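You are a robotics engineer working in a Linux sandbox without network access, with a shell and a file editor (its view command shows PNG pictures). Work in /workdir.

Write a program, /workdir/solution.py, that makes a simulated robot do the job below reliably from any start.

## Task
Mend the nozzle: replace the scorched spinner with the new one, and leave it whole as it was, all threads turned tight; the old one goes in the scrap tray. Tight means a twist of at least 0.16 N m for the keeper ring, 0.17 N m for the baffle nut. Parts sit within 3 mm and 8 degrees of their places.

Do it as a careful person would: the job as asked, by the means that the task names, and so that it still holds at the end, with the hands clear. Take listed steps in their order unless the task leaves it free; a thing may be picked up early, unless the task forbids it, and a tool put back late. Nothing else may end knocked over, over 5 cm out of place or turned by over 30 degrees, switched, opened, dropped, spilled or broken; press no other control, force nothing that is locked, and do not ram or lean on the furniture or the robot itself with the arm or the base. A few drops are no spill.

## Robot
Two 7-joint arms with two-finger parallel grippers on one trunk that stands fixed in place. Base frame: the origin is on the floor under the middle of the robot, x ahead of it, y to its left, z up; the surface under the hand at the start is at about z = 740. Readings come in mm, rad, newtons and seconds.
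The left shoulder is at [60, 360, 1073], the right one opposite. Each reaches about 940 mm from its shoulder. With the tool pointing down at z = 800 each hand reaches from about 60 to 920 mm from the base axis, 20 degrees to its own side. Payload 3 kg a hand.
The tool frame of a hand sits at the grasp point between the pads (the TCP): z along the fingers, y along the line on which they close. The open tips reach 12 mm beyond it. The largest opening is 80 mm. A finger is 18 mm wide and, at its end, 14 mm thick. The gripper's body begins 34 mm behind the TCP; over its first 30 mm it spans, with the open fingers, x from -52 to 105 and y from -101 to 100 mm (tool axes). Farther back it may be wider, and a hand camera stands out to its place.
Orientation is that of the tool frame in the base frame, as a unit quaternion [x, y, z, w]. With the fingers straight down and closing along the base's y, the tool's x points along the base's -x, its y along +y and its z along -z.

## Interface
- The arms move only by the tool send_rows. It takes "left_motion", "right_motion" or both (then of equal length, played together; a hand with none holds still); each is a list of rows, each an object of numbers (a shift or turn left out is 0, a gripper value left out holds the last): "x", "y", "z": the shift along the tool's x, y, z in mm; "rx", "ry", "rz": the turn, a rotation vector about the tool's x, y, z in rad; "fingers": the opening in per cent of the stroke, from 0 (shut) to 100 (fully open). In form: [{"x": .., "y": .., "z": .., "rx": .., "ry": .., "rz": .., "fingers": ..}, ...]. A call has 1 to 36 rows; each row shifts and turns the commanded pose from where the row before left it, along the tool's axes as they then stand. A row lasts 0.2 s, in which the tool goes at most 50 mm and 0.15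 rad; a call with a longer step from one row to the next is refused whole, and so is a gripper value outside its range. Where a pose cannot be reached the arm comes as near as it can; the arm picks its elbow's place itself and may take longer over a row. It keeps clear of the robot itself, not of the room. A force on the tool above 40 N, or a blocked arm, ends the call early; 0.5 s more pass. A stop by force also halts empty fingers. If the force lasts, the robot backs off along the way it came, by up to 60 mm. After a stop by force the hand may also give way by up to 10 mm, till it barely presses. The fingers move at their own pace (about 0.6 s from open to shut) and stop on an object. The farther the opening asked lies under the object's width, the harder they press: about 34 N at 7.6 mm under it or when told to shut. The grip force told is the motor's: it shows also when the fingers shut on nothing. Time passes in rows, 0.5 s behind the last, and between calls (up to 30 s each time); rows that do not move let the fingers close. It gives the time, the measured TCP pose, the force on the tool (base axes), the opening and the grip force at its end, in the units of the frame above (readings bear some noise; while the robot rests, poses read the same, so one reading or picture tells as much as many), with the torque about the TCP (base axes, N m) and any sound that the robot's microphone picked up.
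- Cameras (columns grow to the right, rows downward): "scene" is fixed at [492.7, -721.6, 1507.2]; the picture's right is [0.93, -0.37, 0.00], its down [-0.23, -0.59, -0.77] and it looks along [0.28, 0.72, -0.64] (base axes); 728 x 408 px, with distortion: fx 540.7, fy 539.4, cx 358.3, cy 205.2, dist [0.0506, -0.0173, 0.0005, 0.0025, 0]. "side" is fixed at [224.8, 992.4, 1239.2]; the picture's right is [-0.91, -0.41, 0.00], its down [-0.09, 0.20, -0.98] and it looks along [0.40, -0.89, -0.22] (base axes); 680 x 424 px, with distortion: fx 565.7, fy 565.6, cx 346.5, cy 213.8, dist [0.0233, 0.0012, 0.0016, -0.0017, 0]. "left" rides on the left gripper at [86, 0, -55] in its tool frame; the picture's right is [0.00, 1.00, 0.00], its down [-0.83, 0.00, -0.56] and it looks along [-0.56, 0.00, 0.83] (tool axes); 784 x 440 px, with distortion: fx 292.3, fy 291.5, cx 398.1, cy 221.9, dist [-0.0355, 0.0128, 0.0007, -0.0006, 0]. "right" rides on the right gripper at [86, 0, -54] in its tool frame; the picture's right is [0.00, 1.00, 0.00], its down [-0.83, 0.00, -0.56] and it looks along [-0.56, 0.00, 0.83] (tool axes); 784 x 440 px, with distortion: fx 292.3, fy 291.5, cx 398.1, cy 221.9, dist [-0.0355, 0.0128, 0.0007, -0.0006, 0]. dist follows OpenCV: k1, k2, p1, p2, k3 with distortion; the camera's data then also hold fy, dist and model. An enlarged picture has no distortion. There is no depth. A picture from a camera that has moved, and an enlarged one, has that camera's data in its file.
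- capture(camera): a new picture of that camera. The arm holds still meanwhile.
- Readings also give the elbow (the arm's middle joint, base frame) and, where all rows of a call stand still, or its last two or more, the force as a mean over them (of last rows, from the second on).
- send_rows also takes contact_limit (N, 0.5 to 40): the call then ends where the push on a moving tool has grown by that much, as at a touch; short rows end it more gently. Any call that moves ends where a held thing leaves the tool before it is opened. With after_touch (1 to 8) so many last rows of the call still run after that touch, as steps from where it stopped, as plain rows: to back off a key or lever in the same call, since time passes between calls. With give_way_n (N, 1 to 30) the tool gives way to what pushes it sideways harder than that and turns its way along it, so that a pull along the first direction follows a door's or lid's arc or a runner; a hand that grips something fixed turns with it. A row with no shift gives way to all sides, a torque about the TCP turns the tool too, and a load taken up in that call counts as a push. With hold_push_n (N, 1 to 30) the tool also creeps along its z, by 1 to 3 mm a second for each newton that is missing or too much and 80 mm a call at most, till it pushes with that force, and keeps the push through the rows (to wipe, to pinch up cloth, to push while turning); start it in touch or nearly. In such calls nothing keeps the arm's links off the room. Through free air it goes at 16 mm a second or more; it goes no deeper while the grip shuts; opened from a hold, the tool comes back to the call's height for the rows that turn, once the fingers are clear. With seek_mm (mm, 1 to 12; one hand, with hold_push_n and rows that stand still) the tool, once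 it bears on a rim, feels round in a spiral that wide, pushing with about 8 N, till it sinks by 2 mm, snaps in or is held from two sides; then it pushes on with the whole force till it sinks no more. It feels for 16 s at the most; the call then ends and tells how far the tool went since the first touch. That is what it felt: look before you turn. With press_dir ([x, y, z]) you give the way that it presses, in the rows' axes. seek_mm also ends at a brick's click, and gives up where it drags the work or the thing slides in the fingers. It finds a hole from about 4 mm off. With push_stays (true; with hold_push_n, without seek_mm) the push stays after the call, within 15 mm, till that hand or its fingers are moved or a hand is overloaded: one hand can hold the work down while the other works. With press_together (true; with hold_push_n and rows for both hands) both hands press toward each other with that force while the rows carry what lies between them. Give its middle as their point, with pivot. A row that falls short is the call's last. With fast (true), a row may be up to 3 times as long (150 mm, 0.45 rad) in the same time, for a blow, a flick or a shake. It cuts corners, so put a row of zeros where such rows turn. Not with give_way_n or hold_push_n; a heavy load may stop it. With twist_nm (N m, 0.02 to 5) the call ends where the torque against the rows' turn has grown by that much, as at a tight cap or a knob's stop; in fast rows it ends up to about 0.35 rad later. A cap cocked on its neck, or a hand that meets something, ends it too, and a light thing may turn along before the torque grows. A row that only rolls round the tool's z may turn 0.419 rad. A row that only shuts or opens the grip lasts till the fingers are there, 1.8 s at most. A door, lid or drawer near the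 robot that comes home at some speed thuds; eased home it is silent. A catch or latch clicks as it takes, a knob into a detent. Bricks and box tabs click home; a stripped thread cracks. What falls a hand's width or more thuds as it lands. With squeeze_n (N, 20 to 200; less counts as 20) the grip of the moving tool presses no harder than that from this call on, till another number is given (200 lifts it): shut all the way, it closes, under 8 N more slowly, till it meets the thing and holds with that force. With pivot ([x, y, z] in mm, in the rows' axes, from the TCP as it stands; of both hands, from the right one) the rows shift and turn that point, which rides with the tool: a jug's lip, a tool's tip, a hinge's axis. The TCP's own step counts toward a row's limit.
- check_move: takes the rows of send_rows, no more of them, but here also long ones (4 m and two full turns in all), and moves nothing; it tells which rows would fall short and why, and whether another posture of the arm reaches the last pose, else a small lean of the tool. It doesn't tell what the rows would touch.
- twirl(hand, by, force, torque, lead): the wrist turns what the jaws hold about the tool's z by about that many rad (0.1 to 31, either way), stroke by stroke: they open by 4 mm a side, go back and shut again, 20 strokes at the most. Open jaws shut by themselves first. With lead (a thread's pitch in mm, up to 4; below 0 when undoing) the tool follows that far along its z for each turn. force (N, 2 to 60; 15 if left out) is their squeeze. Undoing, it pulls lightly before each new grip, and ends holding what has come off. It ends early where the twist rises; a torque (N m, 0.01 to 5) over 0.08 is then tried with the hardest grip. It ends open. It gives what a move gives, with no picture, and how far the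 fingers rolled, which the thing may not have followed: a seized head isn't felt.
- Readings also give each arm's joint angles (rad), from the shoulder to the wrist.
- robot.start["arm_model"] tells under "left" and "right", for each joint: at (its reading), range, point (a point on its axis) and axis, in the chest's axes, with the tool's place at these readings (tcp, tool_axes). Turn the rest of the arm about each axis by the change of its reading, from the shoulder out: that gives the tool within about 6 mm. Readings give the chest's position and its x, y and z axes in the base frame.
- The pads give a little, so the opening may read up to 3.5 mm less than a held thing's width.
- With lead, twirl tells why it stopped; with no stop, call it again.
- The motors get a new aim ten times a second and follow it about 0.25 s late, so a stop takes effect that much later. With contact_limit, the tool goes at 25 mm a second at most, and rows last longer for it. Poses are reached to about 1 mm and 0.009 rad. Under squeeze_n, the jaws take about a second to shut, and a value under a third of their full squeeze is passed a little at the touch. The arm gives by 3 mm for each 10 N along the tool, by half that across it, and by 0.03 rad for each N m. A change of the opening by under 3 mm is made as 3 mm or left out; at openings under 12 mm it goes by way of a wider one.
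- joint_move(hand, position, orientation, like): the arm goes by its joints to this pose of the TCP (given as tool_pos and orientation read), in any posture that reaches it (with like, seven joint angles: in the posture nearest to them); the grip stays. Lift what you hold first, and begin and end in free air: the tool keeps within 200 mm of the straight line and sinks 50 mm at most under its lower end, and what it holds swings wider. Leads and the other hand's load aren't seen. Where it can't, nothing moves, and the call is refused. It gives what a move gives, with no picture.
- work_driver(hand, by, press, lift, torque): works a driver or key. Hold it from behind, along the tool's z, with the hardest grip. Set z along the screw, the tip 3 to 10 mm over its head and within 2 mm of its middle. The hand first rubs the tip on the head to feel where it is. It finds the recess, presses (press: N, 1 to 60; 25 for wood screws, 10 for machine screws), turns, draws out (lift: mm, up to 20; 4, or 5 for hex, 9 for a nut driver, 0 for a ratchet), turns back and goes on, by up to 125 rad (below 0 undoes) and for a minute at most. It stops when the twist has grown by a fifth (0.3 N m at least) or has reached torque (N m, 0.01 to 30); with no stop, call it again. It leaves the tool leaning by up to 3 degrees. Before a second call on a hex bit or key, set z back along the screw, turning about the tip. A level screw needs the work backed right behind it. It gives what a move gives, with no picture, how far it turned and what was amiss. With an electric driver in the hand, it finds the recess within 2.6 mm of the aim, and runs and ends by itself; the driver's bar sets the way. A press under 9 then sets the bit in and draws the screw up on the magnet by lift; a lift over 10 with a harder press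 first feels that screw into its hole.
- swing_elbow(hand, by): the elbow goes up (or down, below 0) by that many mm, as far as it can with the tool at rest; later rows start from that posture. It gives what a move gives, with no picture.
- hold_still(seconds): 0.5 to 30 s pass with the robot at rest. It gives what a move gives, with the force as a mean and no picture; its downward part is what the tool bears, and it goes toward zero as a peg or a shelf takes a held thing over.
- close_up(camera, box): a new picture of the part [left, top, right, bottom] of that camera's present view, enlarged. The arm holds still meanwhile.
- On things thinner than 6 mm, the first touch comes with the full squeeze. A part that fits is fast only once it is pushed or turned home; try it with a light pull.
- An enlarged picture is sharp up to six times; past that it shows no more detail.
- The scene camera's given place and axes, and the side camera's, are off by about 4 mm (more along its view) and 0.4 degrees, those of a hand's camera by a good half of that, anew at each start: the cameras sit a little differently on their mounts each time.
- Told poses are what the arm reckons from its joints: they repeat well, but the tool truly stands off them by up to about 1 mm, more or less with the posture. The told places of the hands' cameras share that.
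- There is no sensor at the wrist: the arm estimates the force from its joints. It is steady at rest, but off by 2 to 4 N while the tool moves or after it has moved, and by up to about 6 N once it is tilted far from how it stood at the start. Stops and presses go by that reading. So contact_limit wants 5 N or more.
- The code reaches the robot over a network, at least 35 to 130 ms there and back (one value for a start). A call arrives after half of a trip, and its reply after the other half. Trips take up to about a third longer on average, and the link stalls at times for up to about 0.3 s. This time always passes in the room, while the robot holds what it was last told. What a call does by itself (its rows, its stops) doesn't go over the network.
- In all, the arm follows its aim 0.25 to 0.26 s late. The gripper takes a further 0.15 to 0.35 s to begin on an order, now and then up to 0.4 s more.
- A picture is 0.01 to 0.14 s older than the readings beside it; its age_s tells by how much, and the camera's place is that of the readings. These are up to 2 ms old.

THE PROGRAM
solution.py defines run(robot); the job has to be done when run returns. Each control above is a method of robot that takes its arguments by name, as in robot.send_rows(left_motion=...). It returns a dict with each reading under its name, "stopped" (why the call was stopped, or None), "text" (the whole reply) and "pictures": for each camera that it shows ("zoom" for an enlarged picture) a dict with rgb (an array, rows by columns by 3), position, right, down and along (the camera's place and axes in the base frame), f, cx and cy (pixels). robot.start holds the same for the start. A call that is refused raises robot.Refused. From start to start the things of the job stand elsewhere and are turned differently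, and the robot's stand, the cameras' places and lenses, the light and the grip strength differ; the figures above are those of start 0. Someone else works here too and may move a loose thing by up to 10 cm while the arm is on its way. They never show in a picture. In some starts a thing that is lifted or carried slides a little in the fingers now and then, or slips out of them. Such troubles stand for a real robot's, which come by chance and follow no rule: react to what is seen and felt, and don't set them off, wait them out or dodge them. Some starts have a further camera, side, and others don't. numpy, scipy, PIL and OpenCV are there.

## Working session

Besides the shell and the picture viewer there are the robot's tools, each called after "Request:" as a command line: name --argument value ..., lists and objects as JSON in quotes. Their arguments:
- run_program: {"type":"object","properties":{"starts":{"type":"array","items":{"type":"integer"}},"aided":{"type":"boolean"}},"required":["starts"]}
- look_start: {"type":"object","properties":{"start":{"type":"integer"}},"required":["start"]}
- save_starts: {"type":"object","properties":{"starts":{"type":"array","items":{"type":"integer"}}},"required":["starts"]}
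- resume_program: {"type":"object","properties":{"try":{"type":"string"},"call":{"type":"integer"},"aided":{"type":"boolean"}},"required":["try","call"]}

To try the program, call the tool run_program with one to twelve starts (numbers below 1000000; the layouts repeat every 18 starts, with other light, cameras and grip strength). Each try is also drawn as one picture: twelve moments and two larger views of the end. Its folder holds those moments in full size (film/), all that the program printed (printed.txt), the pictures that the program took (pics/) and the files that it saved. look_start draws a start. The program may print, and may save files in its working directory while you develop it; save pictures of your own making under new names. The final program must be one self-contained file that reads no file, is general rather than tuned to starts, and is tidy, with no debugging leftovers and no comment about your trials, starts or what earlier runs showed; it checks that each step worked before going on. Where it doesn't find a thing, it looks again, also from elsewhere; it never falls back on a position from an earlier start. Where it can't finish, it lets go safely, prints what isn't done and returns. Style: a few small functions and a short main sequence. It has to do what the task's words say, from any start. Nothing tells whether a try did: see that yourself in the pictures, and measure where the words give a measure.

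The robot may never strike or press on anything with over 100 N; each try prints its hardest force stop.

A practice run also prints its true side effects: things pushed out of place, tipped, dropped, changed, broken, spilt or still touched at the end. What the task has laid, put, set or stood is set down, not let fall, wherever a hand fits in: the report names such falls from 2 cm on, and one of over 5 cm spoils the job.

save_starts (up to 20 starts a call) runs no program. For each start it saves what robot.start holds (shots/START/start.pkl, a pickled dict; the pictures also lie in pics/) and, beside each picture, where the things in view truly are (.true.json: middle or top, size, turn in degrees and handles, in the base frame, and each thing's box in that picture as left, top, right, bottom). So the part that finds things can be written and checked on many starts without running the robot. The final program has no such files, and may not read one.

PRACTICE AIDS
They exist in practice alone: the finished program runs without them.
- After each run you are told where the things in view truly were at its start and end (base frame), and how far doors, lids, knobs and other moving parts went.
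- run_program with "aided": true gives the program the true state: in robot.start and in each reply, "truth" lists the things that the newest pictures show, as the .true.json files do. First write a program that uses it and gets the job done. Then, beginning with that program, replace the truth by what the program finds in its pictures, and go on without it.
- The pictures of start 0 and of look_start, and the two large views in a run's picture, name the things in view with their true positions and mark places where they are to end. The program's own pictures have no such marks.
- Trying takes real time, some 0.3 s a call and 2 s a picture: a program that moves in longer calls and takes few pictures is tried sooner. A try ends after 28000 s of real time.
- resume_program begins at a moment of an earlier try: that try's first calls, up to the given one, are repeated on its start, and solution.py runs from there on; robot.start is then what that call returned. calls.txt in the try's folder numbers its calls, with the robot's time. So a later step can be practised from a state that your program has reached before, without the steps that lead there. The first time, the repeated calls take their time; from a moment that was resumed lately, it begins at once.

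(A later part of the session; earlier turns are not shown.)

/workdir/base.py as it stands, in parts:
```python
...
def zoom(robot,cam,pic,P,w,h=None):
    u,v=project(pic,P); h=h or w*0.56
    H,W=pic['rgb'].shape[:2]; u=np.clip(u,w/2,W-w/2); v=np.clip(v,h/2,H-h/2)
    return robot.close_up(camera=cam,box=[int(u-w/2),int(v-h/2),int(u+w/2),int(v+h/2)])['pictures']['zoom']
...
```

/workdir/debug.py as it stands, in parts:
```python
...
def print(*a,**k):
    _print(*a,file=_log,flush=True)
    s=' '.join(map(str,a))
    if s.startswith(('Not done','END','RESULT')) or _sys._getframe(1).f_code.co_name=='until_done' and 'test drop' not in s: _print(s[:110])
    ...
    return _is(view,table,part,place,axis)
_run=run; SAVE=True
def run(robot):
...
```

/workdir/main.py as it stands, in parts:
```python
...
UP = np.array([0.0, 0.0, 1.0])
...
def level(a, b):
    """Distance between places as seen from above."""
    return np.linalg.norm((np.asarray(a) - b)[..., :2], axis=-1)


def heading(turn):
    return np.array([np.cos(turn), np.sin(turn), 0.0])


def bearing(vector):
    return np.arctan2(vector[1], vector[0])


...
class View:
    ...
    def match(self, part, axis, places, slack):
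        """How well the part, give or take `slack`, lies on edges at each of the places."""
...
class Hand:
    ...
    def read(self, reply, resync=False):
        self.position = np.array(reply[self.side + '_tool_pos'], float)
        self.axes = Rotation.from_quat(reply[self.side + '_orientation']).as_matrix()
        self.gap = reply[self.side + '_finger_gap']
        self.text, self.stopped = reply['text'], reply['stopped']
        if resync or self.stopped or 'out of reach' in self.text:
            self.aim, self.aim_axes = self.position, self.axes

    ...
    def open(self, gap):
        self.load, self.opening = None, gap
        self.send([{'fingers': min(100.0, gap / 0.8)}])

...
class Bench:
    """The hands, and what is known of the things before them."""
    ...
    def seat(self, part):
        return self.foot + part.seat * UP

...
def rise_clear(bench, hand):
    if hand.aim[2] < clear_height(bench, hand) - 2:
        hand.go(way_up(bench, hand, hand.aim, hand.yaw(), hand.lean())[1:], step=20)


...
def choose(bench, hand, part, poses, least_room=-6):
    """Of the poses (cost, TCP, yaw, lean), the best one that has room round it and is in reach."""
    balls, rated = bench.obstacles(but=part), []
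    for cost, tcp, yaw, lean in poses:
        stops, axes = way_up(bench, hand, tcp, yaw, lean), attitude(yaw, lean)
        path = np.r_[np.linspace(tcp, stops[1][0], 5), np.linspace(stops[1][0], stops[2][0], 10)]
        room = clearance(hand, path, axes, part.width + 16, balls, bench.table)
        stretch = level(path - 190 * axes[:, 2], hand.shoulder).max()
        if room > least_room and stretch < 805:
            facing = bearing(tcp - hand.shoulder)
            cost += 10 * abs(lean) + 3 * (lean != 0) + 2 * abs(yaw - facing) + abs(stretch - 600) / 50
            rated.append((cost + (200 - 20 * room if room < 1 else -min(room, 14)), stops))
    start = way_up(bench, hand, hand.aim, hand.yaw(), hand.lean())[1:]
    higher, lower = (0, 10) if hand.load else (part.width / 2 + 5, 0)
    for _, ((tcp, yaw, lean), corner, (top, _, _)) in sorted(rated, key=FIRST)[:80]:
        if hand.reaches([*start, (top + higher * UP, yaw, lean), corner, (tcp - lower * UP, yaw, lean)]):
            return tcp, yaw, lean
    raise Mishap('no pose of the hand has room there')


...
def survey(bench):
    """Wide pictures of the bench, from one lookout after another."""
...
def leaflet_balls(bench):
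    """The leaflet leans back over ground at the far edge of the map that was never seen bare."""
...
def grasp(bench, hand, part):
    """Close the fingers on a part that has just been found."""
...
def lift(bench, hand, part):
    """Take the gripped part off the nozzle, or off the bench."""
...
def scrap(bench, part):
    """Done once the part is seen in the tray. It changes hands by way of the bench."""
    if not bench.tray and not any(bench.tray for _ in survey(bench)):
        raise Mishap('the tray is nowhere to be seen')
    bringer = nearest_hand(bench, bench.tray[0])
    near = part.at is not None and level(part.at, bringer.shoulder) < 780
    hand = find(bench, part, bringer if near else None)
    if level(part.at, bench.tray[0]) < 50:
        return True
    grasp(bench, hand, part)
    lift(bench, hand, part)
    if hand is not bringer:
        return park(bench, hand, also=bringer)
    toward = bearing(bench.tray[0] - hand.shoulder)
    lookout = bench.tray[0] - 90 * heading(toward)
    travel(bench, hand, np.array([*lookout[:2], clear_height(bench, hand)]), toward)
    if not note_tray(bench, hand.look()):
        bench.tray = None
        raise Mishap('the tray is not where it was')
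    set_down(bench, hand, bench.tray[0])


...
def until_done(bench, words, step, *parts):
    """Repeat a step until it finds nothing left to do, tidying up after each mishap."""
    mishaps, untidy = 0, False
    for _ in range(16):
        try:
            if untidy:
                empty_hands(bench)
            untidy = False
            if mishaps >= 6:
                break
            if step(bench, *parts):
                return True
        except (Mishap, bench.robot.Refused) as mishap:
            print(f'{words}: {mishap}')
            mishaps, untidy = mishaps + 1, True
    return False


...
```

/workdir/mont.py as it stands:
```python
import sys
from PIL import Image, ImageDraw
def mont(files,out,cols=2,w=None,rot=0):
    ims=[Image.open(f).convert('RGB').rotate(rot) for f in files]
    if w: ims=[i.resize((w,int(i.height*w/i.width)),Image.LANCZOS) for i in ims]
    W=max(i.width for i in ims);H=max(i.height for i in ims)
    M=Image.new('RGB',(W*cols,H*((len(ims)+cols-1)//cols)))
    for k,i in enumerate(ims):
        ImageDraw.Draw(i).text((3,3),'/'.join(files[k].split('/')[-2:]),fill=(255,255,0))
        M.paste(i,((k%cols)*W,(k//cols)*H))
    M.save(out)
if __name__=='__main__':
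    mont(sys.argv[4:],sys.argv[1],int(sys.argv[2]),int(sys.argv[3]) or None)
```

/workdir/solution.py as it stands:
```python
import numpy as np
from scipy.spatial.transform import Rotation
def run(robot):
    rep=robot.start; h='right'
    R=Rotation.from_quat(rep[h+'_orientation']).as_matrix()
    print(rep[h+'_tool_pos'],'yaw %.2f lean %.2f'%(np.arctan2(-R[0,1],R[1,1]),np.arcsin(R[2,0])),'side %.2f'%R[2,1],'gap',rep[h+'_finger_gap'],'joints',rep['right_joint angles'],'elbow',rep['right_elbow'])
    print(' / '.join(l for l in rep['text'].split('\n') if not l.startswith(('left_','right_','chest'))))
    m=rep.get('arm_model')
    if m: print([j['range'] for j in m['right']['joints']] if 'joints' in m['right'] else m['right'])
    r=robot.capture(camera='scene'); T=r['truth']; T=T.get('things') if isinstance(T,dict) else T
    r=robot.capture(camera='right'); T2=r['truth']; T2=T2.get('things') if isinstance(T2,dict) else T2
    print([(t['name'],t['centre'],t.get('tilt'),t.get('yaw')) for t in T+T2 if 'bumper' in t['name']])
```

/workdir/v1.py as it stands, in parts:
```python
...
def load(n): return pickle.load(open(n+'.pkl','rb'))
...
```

View /workdir/m303.png

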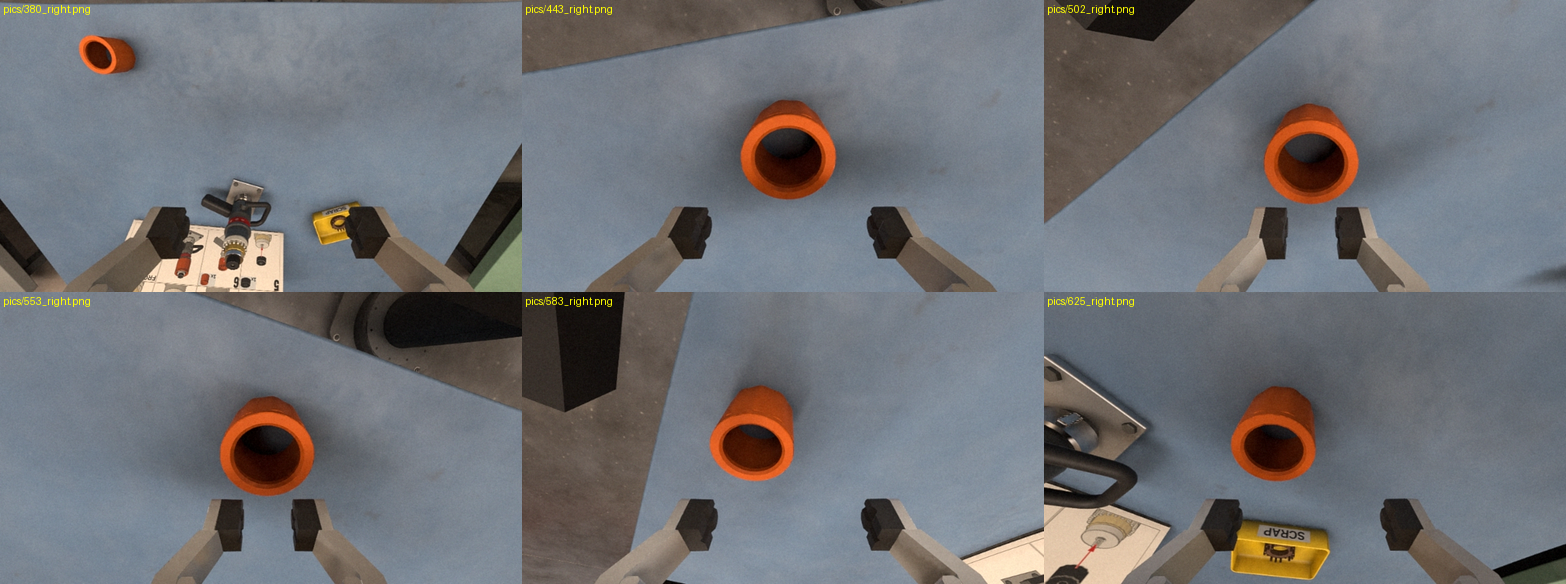

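```bash
cd /workdir && sed -n '165,262p' runs/041_start306/calls.txt | awk '{printf "%s:%s:%s ", $1,$2,substr($4,1,3)}' | fold -w 220; echo; python3 - <<'E'
import glob,json
for f in sorted(glob.glob('/workdir/runs/041_start306/pics/*_right.json')+glob.glob('/workdir/runs/041_start306/pics/*_left.json')):
    n=int(f.split('/')[-1][:3])
    if 190<n<290:
        j=json.load(open(f)); print(f.split('/')[-1],j['position'],j['right'])
E
awk '/^scrap/,/^put_on/' runs/042_start306/log.txt | cut -c1-200 | head -60
```

```text
165:536.2:sen 166:536.3:cap 167:536.5:clo 168:537.6:sen 169:538.4:sen 170:541.9:sen 171:543.6:sen 172:547.5:sen 173:549.2:sen 174:549.4:cap 175:549.7:che 176:549.9:che 177:550.1:che 178:550.5:che 179:551.7:sen 180:559.6:
sen 181:561.0:sen 182:563.9:sen 183:564.3:che 184:567.4:sen 185:569.6:sen 186:577.4:sen 187:579.0:sen 188:581.0:sen 189:582.1:sen 190:583.5:sen 191:584.4:sen 192:586.9:sen 193:587.3:che 194:587.7:che 195:594.2:sen 196:59
4.3:cap 197:594.5:clo 198:595.0:che 199:596.4:sen 200:599.8:sen 201:601.7:sen 202:602.9:sen 203:605.5:sen 204:607.2:sen 205:607.3:cap 206:607.8:che 207:609.4:sen 208:617.2:sen 209:618.8:sen 210:621.4:sen 211:622.5:sen 21
2:623.9:sen 213:624.3:che 214:624.7:che 215:625.7:sen 216:625.9:cap 217:626.0:clo 218:626.5:che 219:626.9:che 220:629.2:sen 221:631.4:sen 222:638.8:sen 223:638.9:cap 224:639.1:clo 225:639.6:che 226:641.0:sen 227:644.4:se
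n 228:646.2:sen 229:647.2:sen 230:650.2:sen 231:651.7:sen 232:653.1:sen 233:653.2:cap 234:653.4:clo 235:654.7:sen 236:661.0:sen 237:662.7:sen 238:663.9:sen 239:664.0:cap 240:664.2:clo 241:664.7:che 242:665.1:che 243:667.
1:sen 244:673.6:sen 245:673.7:cap 246:673.9:clo 247:674.4:che 248:675.6:sen 249:679.1:sen 250:680.8:sen 251:682.1:sen 252:684.7:sen 253:686.8:sen 254:688.0:sen 255:688.2:cap 256:688.3:clo 257:689.7:sen 258:694.9:sen 259:
696.2:sen 260:697.4:sen 261:697.6:cap 262:697.7:clo 
193_right.json [675.5, -189.5, 1006.7] [-0.0047, 1.0, 0.0038]
201_right.json [668.6, -103.6, 1025.3] [-0.3868, 0.9222, 0.0012]
225_right.json [502.5, -88.7, 864.6] [-0.5677, 0.8233, 0.0025]
234_right.json [671.0, -101.1, 1026.3] [-0.395, 0.9187, 0.0019]
246_right.json [724.0, -51.4, 848.6] [-0.15, 0.9887, 0.0063]
253_right.json [601.4, -47.2, 864.6] [0.0, 1.0, -0.0016]
263_right.json [675.4, -189.1, 1014.4] [-0.0031, 1.0, -0.0053]
270_right.json [675.3, -189.1, 1004.0] [-0.0018, 1.0, 0.0013]
276_right.json [452.3, -233.8, 871.0] [-0.1491, 0.9888, 0.0006]
286_right.json [674.5, -188.9, 1021.1] [-0.0003, 1.0, -0.0031]
scrap scorched spinner #158
    #159 569s send_ right=8 [757.7, -409.5, 952.1] yaw -0.00 lean 0.00 F [-0.9, 0.0, -1.3] gap 50.2 
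    #160 570s send_ right=6 [760.2, -189.4, 952.2] yaw -0.01 lean -0.00 F [1.6, -0.2, 0.5] gap 50.2 
  FIT21 inspect scorched spinner [ 760.9  -190.2   878.55] score 0.58 d_guess [ 0.8  -0.6  -9.85] err [ 0.9  -0.2  -1.45] tilt 0 yaw -20.0
 grasp scorched spinner #162
    #163 572s send_ right=1 [760.0, -189.2, 952.4] yaw -0.00 lean -0.00 F [0.7, 1.0, 0.3] gap 62.2 
    #164 573s send_ right=1 conta=10 [759.9, -189.2, 947.8] yaw 0.00 lean -0.00 F [-0.1, 0.1, -0.8] gap 62.2 
    #165 576s send_ right=14 conta=8 [760.0, -188.5, 893.8] yaw 0.00 lean -0.00 F [-0.9, -0.5, -0.8] gap 62.2 
    #166 578s send_ right=1 squee=200 [760.1, -188.7, 893.9] yaw -0.00 lean -0.00 F [-1.2, 0.1, -0.7] gap 46.1 
 lift scorched spinner #166
    #167 582s send_ right=16 conta=30 [760.0, -188.7, 972.0] yaw -0.00 lean -0.00 F [0.8, -0.6, -2.2] gap 46.1 
    #168 583s send_ right=4 [746.9, -71.8, 971.2] yaw 0.40 lean 0.00 F [0.4, 0.3, -1.2] gap 46.1 
 choose scorched spinner #169
  plan (array([829.56, -34.22, 763.91]), np.float64(0.1499999999999988), -0.2)
    #171 585s send_ right=4 [819.4, -35.8, 971.2] yaw 0.15 lean -0.20 F [0.0, -0.7, -0.6] gap 46.1 
    #172 593s send_ right=36 conta=10 [821.9, -34.9, 797.1] yaw 0.15 lean -0.20 F [0.5, 1.2, -2.1] gap 46.1 
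    #173 594s send_ right=4 conta=10 [825.3, -34.3, 779.8] yaw 0.15 lean -0.20 F [0.1, 0.7, -0.6] gap 46.1 
    #174 598s send_ right=14 conta=6 [828.2, -34.7, 761.4] yaw 0.15 lean -0.20 F [-0.1, 0.9, -1.4] gap 46.1 >> stopped in row 13 (right hand): touch
    #175 599s send_ right=1 [828.0, -33.7, 761.3] yaw 0.15 lean -0.20 F [-0.3, 0.1, -1.5] gap 59.0 
    #176 600s send_ right=4 [822.4, -34.6, 790.8] yaw 0.15 lean -0.20 F [0.3, 0.3, -1.0] gap 59.0 
scrap scorched spinner #176
 choose scorched spinner #176
  plan (array([828.37, -34.67, 758.57]), np.float64(0.1499999999999988), -0.2)
 choose scorched spinner #177
  plan (array([828.37, -34.67, 758.57]), np.float64(0.1499999999999988), -0.2)
    #179 602s send_ right=2 [817.3, -36.6, 813.0] yaw 0.15 lean -0.20 F [0.6, 0.5, -1.7] gap 59.0 
  FIT22 inspect scorched spinner [828.79 -33.48 744.2 ] score 0.87 d_guess [-0.85  1.    0.  ] err [-0.21  0.52  0.2 ] tilt 0 yaw -11.0
put_on new spinner #181
```

Request:
resume_program --try "041_start306" --call 182 --aided true

```text
start 306: the program ran to its end; ended at 564 s after 2 calls; force stops 0; side effects: fn worn is still touched; picture: runs/046_start306/film.png
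truly, at the start (base frame, mm): spinner middle [686.0, -49.0, 748.0], turned -42.0 degrees; baffle disc middle [760.0, -190.0, 909.0], turned -20.0 degrees; keeper ring middle [760.0, -190.0, 897.0], turned -20.0 degrees; baffle nut middle [760.0, -190.0, 919.0], turned -20.0 degrees; rubber bumper middle [760.0, -190.0, 883.0], turned -20.0 degrees; scrap top [828.0, -34.0, 744.0], turned 116.0 degrees
truly, at the end (base frame, mm): spinner middle [686.0, -49.0, 748.0], turned -42.0 degrees; baffle disc middle [759.0, -377.0, 744.0], turned -56.0 degrees; keeper ring middle [537.0, -222.0, 748.0], turned -171.0 degrees; baffle nut middle [578.0, -137.0, 746.0], turned -170.0 degrees; rubber bumper middle [626.0, -325.0, 767.0], turned -19.0 degrees; scorched spinner middle [830.0, -33.0, 754.0], turned 10.0 degrees; scrap top [828.0, -35.0, 744.0], turned 117.0 degrees; scrap tray middle [828.0, -35.0, 755.0], turned 117.0 degrees; leaflet middle [1074.0, -185.0, 873.0], turned -94.0 degrees
[829.2, -33.6, 763.9] yaw 0.45 lean -0.20 side -0.00 gap 45.6 joints [0.33, 1.513, 0.264, 0.436, -0.283, 1.009, -0.002] elbow [356.0, -236.1, 1011.9]
time: 563.9 / right hand out of reach, approached as far as the arm can: row 11 (row 11: the arm is stretched; short by 4.0 mm and 0.0 rad) / right joints allow a turn about the tool's z of: [2.094, -3.665]
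{'at': [-0.03246, -0.30788, -0.01152, 2.13768, -0.00367, 1.31144, -0.04241], 'range': [[-2.86234, 2.86234], [-1.72788, 1.72788], [-2.86234, 2.86234], [0.10472, 3.03687], [-2.86234, 2.86234], [-0.57596, 3.12414], [-3.64774, 2.07694]], 'point': [[60.0, -360.0, 0.0], [60.0, -360.0, 0.0], [-35.7, -356.9, 301.1], [42.8, -360.4, 326.1], [434.8, -377.3, 307.6], [434.8, -377.3, 307.6], [522.7, -381.1, 200.6]], 'axis': [[0.0, 0.0, 1.0], [0.0324, 0.9995, 0.0], [-0.3029, 0.0098, 0.953], [0.0433, 0.9991, 0.0035], [0.9658, -0.041, -0.256], [0.0424, 0.9991, -0.0001], [0.0004, -0.0001, -1.0]], 'slides': [False, False, False, False, False, False, False], 'tcp': [522.8, -381.1, 100.6], 'tool_axes': [[-1.0, 0.0, -0.0004], [0.0, 1.0, -0.0001], [0.0004, -0.0001, -1.0]]}
[('rubber bumper', [626.0, -325.0, 767.0], 0, -19.0), ('rubber bumper', [626.0, -325.0, 767.0], 0, -19.0)]
```

```bash
cd /workdir && for n in 039_start220; do grep -n "" runs/$n/printed.txt; sed -n '150,215p' runs/$n/calls.txt | awk '{printf "%s:%s:%s ", $1,$2,substr($4,1,3)}' | fold -w 220; done
```

```text
1:scrap the scorched spinner: the arm does not reach there
150:521.6:cap 151:522.2:che 152:527.2:sen 153:535.0:sen 154:536.4:sen 155:539.8:sen 156:540.3:che 157:543.0:sen 158:548.8:sen 159:556.6:sen 160:558.0:sen 161:560.5:sen 162:561.7:sen 163:563.1:sen 164:563.9:sen 165:566.2:
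sen 166:566.8:che 167:567.3:che 168:573.7:sen 169:573.7:cap 170:573.8:clo 171:574.5:che 172:575.8:sen 173:579.1:sen 174:580.8:sen 175:582.0:sen 176:584.8:sen 177:587.5:sen 178:587.6:cap 179:588.1:che 180:593.2:sen 181:60
1.0:sen 182:602.2:sen 183:604.9:sen 184:606.1:sen 185:607.2:sen 186:607.8:che 187:607.8:che 188:607.9:che 189:608.0:che 190:608.0:che 191:608.1:che 192:608.2:che 193:608.3:che 194:608.8:che 195:608.9:che 196:609.0:che 19
7:609.0:che 198:609.1:che 199:609.2:che 200:609.2:che 201:609.4:che 202:610.4:sen 203:610.5:cap 204:610.6:clo 205:611.2:che 206:611.7:che 207:613.9:sen 208:617.3:sen 209:623.9:sen 210:623.9:cap 211:624.0:clo 212:624.6:ch
e 213:625.9:sen 214:629.2:sen 215:630.9:sen 
```

```bash
cd /workdir && python3 - <<'E'
import glob,re
for f in sorted(glob.glob('runs/*/log.txt')):
    n=int(f.split('/')[1][:3])
    if n<22: continue
    L=open(f).read().split('\n'); seq=[]; flag=False
    for i,l in enumerate(L[:-1]):
        m=re.match(r'\s+FIT\d+ (\w+) baffle nut \[(.*?)\] score ([\d.-]+).*err \[(.*?)\] tilt (\d+)',l)
        if not m: continue
        e=[float(x) for x in m[4].split()]
        if (e[0]**2+e[1]**2)**.5>8: continue
        a=re.match(r'\s+alt \[-0\. -0\. -1\.\].*?score ([\d.]+)',L[i+1])
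        z=float(m[2].split()[2])
        seq.append('%s%s:%s%s'%(m[1][:3],'^' if z>850 else '',m[5],'(%+.2f)'%(float(m[3])-float(a[1])) if a else ''))
        flag|=int(m[5])>100
    if flag: print(f.split('/')[1],' '.join(seq))
E
ls runs/041_start300/pics/*zoom.png | xargs -n1 basename | tr '\n' ' '
```

```text
029_start12 ins^:0 sea:180(-0.08) sea:180(-0.07) ins:180(+0.00) ins:180(+0.01) ins:180(+0.00) ins:180(+0.00) ins:180(-0.02) ins:180(-0.04) ins:180(-0.02) sea:180(-0.04) ins:180(-0.04) ins:90 ins:0(+0.01) sea:180(-0.11) ins:180(-0.04) ins:180(-0.05) ins:180(+0.00) sea:0(+0.06) ins:0(+0.07) ins:0(+0.02) ins^:0 ins^:0 ins^:0
029_start15 ins^:0 sea:180(-0.08) sea:180(-0.08) ins:180(-0.05) ins:180(-0.03)
029_start16 ins^:0 sea:180(-0.03) sea:180(-0.06) ins:180(-0.01)
029_start8 ins^:0 sea:180(-0.02) sea:180(-0.02) ins:180(-0.12)
030_start15 ins^:0 sea:180(-0.07) sea:180(-0.07) ins:180(-0.04) ins:180(-0.02) ins:90 ins:0(+0.02) sea:0(+0.04) sea:0(+0.07) ins:0(+0.00) ins^:0 ins^:0 ins^:0
030_start16 ins^:0 sea:180(-0.02) sea:180(-0.02) ins:180(-0.11)
030_start4 ins^:0 sea:180(-0.07) ins:180(-0.02)
004_zoom.png 005_zoom.png 009_zoom.png 012_zoom.png 048_zoom.png 049_zoom.png 053_zoom.png 077_zoom.png 081_zoom.png 108_zoom.png 109_zoom.png 110_zoom.png 111_zoom.png 112_zoom.png 119_zoom.png 123_zoom.png 141_zoom.png 145_zoom.png 170_zoom.png 174_zoom.png 195_zoom.png 207_zoom.png 208_zoom.png 209_zoom.png 210_zoom.png 213_zoom.png 214_zoom.png 221_zoom.png 240_zoom.png 261_zoom.png 269_zoom.png 279_zoom.png 286_zoom.png 292_zoom.png 302_zoom.png 309_zoom.png 325_zoom.png 331_zoom.png 341_zoom.png 347_zoom.png 354_zoom.png 364_zoom.png 370_zoom.png 389_zoom.png 395_zoom.png 409_zoom.png 418_zoom.png 
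```

```bash
cd /workdir && python3 - <<'E'
import glob
from mont import mont
fs=[]
for s in (300,303,306,307,309,310):
    z=sorted(glob.glob(f'runs/041_start{s}/pics/*zoom.png'))
    fs+= [z[3], z[-1]]
mont(fs,'m_end.png',4,390)
z=sorted(glob.glob('runs/041_start300/pics/*zoom.png'))
mont([f for f in z if int(f.split('/')[-1][:3]) in (81,119,354,364,395,286,292,309)],'m300.png',4,390)
E
```

```text
(no output)
```

View /workdir/m_end.png

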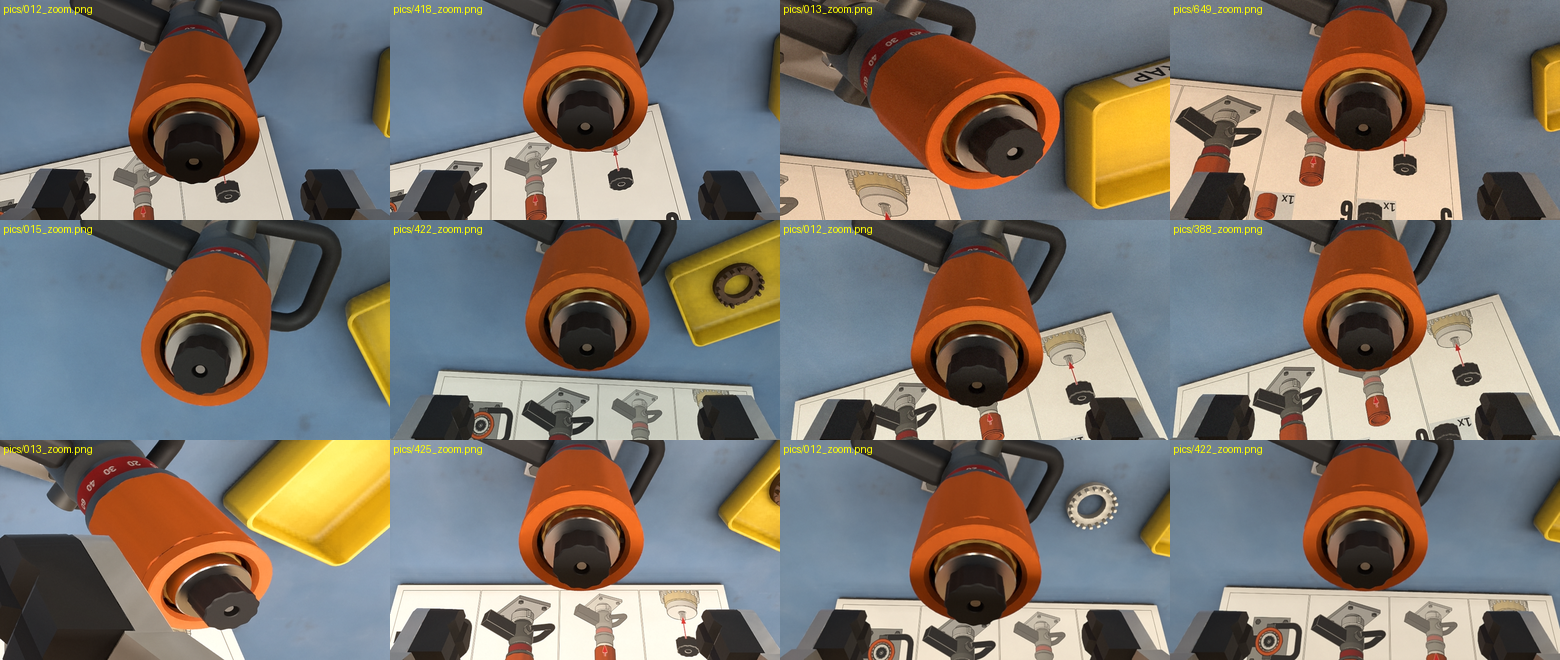

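View /workdir/m300.png

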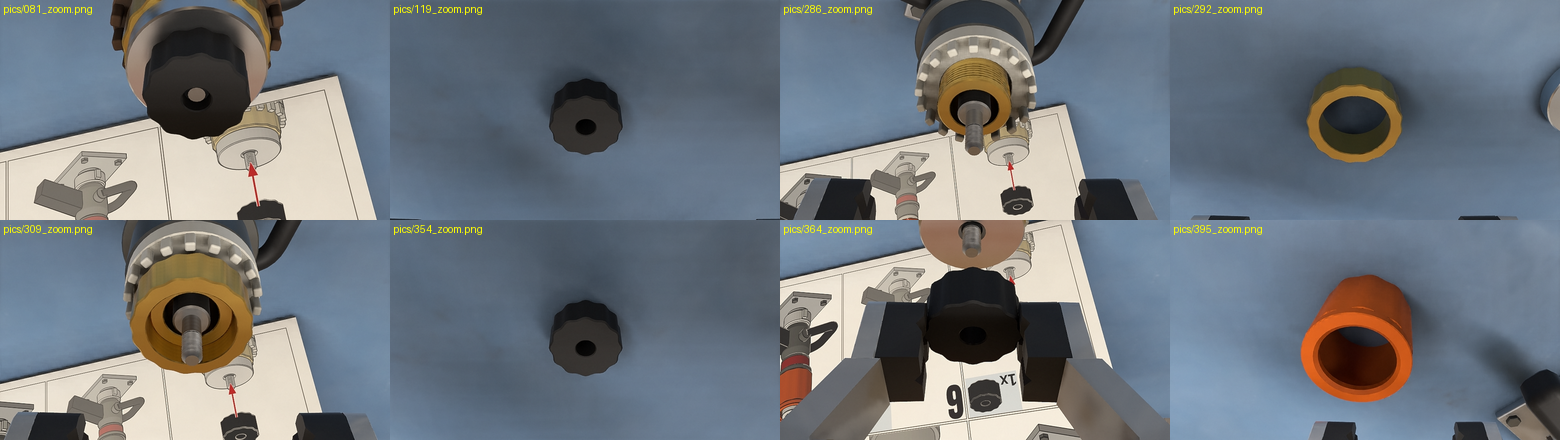

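```bash
cd /workdir && python3 - <<'E'
s=open('main.py').read()
def rep(a,b):
    global s
    assert s.count(a)==1,a
    s=s.replace(a,b)
rep('''        stretch = level(path - 190 * axes[:, 2], hand.shoulder).max()
        if room > least_room and stretch < 805:
            facing = bearing(tcp - hand.shoulder)
            cost += 10 * abs(lean) + 3 * (lean != 0) + 2 * abs(yaw - facing) + abs(stretch - 600) / 50
''','''        stretch = level(path - 190 * axes[:, 2], hand.shoulder)
        if room > least_room and stretch.max() < 805:
            strain = abs(stretch.max() - 600) / 50 + 4 * max(0, 320 - stretch.min(), stretch.max() - 780)
            cost += strain + 10 * abs(lean) + 3 * (lean != 0) + 2 * abs(yaw - bearing(tcp - hand.shoulder))
''')
rep('''    """Done once the part is seen in the tray. It changes hands by way of the bench."""''',
    '''    """Done once the part is seen flat in the tray. It is righted, and changes hands, on the bench."""''')
rep('''    if level(part.at, bench.tray[0]) < 50:
        return True
    grasp(bench, hand, part)
    lift(bench, hand, part)
    if hand is not bringer:
''','''    if abs(part.axis[2]) == 1:
        part.axis = UP    # either face may lie up in the tray
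        if level(part.at, bench.tray[0]) < 50:
            return True
    grasp(bench, hand, part)
    lift(bench, hand, part)
    if hand is not bringer or hand.load.axis[2] > -0.9:
''')
rep("for _ in range(16):","for _ in range(24):")
rep("if mishaps >= 6:","if mishaps >= 9:")
open('main.py','w').write(s)
E
diff final_035.py main.py; awk '{ if (length>112) print FILENAME": "FNR": "length }' main.py; ls h*.py; cat h7.py | head -70
```

```text
537,540c537,540
<         stretch = level(path - 190 * axes[:, 2], hand.shoulder).max()
<         if room > least_room and stretch < 805:
<             facing = bearing(tcp - hand.shoulder)
<             cost += 10 * abs(lean) + 3 * (lean != 0) + 2 * abs(yaw - facing) + abs(stretch - 600) / 50
---
>         stretch = level(path - 190 * axes[:, 2], hand.shoulder)
>         if room > least_room and stretch.max() < 805:
>             strain = abs(stretch.max() - 600) / 50 + 4 * max(0, 320 - stretch.min(), stretch.max() - 780)
>             cost += strain + 10 * abs(lean) + 3 * (lean != 0) + 2 * abs(yaw - bearing(tcp - hand.shoulder))
962c962
<     """Done once the part is seen in the tray. It changes hands by way of the bench."""
---
>     """Done once the part is seen flat in the tray. It is righted, and changes hands, on the bench."""
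968,969c968,971
<     if level(part.at, bench.tray[0]) < 50:
<         return True
---
>     if abs(part.axis[2]) == 1:
>         part.axis = UP    # either face may lie up in the tray
>         if level(part.at, bench.tray[0]) < 50:
>             return True
972c974
<     if hand is not bringer:
---
>     if hand is not bringer or hand.load.axis[2] > -0.9:
1014c1016
<     for _ in range(16):
---
>     for _ in range(24):
1019c1021
<             if mishaps >= 6:
---
>             if mishaps >= 9:
h1.py
h10.py
h2.py
h3.py
h4.py
h5.py
h6.py
h7.py
h8.py
h9.py
def run(robot):
    r=robot.send_rows(right_motion=[{'fingers':0.0}],squeeze_n=200)
    print('gap',r['right_finger_gap'],r['right_finger_force'],r['right_wrist_torque'])
    out=[]
    for i in range(24):
        r=robot.send_rows(right_motion=[{'rz':-0.012},{},{}])
        out.append(round(r['right_wrist_torque'][2],3))
    print(out)
```

```bash
cd /workdir && grep -h NOZZLE runs/042_start30{3,5,6}/log.txt
cat > h11.py <<'E'


def run(robot):
    bench = Bench(robot); A = lambda *v: np.array(v, float)
    bench.foot = A(*FOOT); bench.table = FOOT[2]; bench.handle = np.radians(HANDLE); bench.right.camera_shift = A(*SHIFT)
    for part in bench.parts: part.at, part.fast = bench.seat(part), True
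    for name, xy in PLACES.items(): getattr(bench, name).at, getattr(bench, name).fast = A(*xy, bench.table), False
    for hand in (bench.left, bench.right): rise_clear(bench, hand)
    bench.before = list(survey(bench)); bench.leaflet = leaflet_balls(bench)
    case(bench)
    until_done(bench, 'withdraw', withdraw)
E
```

```text
 NOZZLE [ 660.2 -189.8  740.8] handle 248.0 shift [-3.2  -2.3   4.85] tray (array([762.46,  57.08, 744.  ]), np.float64(0.17219082482351958))
 NOZZLE [760.1 -40.  740.7] handle 250.00000000000003 shift [-1.9   2.85  1.55] tray (array([806.1, 220.6, 744. ]), np.float64(2.1699716859670364))
 NOZZLE [ 760.1 -189.6  740.2] handle 250.00000000000003 shift [1.55 1.   0.15] tray (array([831.2, -35.4, 744. ]), np.float64(2.0344439174356084))
```

```bash
cd /workdir && cat main.py h11.py debug.py > solution.py && sed -i 's/^_run=run; SAVE=True/_run=run; SAVE=False/' solution.py && cat >> solution.py <<'E'
FOOT=(760.1,-40,740.7); HANDLE=250; SHIFT=(-1.9,2.85,1.55)
PLACES=dict(new=(697,81),disc=(572,-12),keeper=(581,84),nut=(581,-107),bumper=(707,-181),old=(802,213))
def case(bench):
    bench.old.at[2]+=4; bench.old.axis=heading(np.radians(34))
    print('RESULT', until_done(bench,'scrap',scrap,bench.old))
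E
```

```text
(no output)
```

Request:
resume_program --try "041_start305" --call 200 --aided true

```text
start 305: the program ran to its end; ended at 1845 s after 732 calls; force stops 0; side effects: none; picture: runs/047_start305/film.png
truly, at the start (base frame, mm): spinner middle [697.0, 81.0, 748.0], turned -50.0 degrees; baffle disc middle [760.0, -40.0, 909.0], turned -20.0 degrees; keeper ring middle [760.0, -40.0, 897.0], turned -20.0 degrees; baffle nut middle [760.0, -40.0, 919.0], turned -20.0 degrees; rubber bumper middle [760.0, -40.0, 883.0], turned -20.0 degrees; scrap top [804.0, 217.0, 744.0], turned -56.0 degrees
truly, at the end (base frame, mm): spinner middle [697.0, 81.0, 748.0], turned -50.0 degrees; baffle disc middle [572.0, -12.0, 744.0], turned 15.0 degrees; keeper ring middle [581.0, 84.0, 748.0], turned -156.0 degrees; baffle nut middle [581.0, -107.0, 746.0], turned -170.0 degrees; rubber bumper middle [707.0, -181.0, 767.0], turned 6.0 degrees; scorched spinner middle [489.0, -72.0, 748.0], turned 3.0 degrees; scrap top [806.0, 219.0, 744.0], turned -56.0 degrees
RESULT False
END sim 1845 s, real 447 s, cpu 78
```

```bash
cd /workdir && cat main.py h11.py debug.py > solution.py && sed -i 's/^_run=run; SAVE=True/_run=run; SAVE=False/' solution.py && cat >> solution.py <<'E'
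FOOT=(660.2,-189.8,740.8); HANDLE=248; SHIFT=(-3.2,-2.3,4.85)
PLACES=dict(old=(743,71),bumper=(324,-404))
def case(bench):
    print('RESULT', until_done(bench,'bumper',put_on,bench.bumper))
E
```

```text
(no output)
```

Request:
resume_program --try "041_start303" --call 347 --aided true

```text
start 303: the program ran to its end; ended at 1147 s after 61 calls; force stops 0; side effects: none; picture: runs/048_start303/film.png
truly, at the start (base frame, mm): spinner middle [451.0, -130.0, 748.0], turned 122.0 degrees; baffle disc middle [660.0, -190.0, 909.0], turned -20.0 degrees; keeper ring middle [660.0, -190.0, 897.0], turned -20.0 degrees; baffle nut middle [660.0, -190.0, 919.0], turned -20.0 degrees; rubber bumper middle [660.0, -190.0, 883.0], turned -20.0 degrees; scrap top [739.0, 68.0, 744.0], turned -70.0 degrees; scrap tray middle [739.0, 68.0, 755.0], turned -70.0 degrees
truly, at the end (base frame, mm): spinner middle [660.0, -190.0, 888.0], turned 98.0 degrees; baffle disc middle [661.0, -189.0, 909.0], turned -20.0 degrees; keeper ring middle [660.0, -190.0, 897.0], turned -6.0 degrees; baffle nut middle [660.0, -190.0, 919.0], turned 144.0 degrees; rubber bumper middle [660.0, -190.0, 883.0], turned -3.0 degrees; scorched spinner middle [743.0, 71.0, 752.0], turned 155.0 degrees; scrap top [739.0, 69.0, 744.0], turned -70.0 degrees
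RESULT True
END sim 1147 s, real 41 s, cpu 6
```

```bash
cd /workdir && cat main.py h11.py debug.py > solution.py && sed -i 's/^_run=run; SAVE=True/_run=run; SAVE=False/' solution.py && cat >> solution.py <<'E'
FOOT=(760.1,-189.6,740.2); HANDLE=250; SHIFT=(1.55,1,0.15)
PLACES=dict(new=(686,-49),disc=(759,-377),keeper=(537,-222),nut=(578,-137),bumper=(626,-325))
def case(bench):
    print('RESULT', until_done(bench,'scrap',scrap,bench.old))
E
```

```text
(no output)
```

Request:
resume_program --try "041_start306" --call 166 --aided true

```text
start 306: the program ran to its end; ended at 603 s after 38 calls; force stops 0; side effects: none; picture: runs/049_start306/film.png
truly, at the start (base frame, mm): spinner middle [686.0, -49.0, 748.0], turned -42.0 degrees; baffle disc middle [760.0, -190.0, 909.0], turned -20.0 degrees; keeper ring middle [760.0, -190.0, 897.0], turned -20.0 degrees; baffle nut middle [760.0, -190.0, 919.0], turned -20.0 degrees; rubber bumper middle [760.0, -190.0, 883.0], turned -20.0 degrees; scrap top [828.0, -34.0, 744.0], turned 116.0 degrees
truly, at the end (base frame, mm): spinner middle [686.0, -49.0, 748.0], turned -42.0 degrees; baffle disc middle [759.0, -377.0, 744.0], turned -56.0 degrees; keeper ring middle [537.0, -222.0, 748.0], turned -171.0 degrees; baffle nut middle [578.0, -137.0, 746.0], turned -170.0 degrees; rubber bumper middle [626.0, -325.0, 767.0], turned -19.0 degrees; scorched spinner middle [834.0, -28.0, 752.0], turned -8.0 degrees; scrap top [829.0, -34.0, 744.0], turned 116.0 degrees
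RESULT True
END sim 602 s, real 36 s, cpu 2
```

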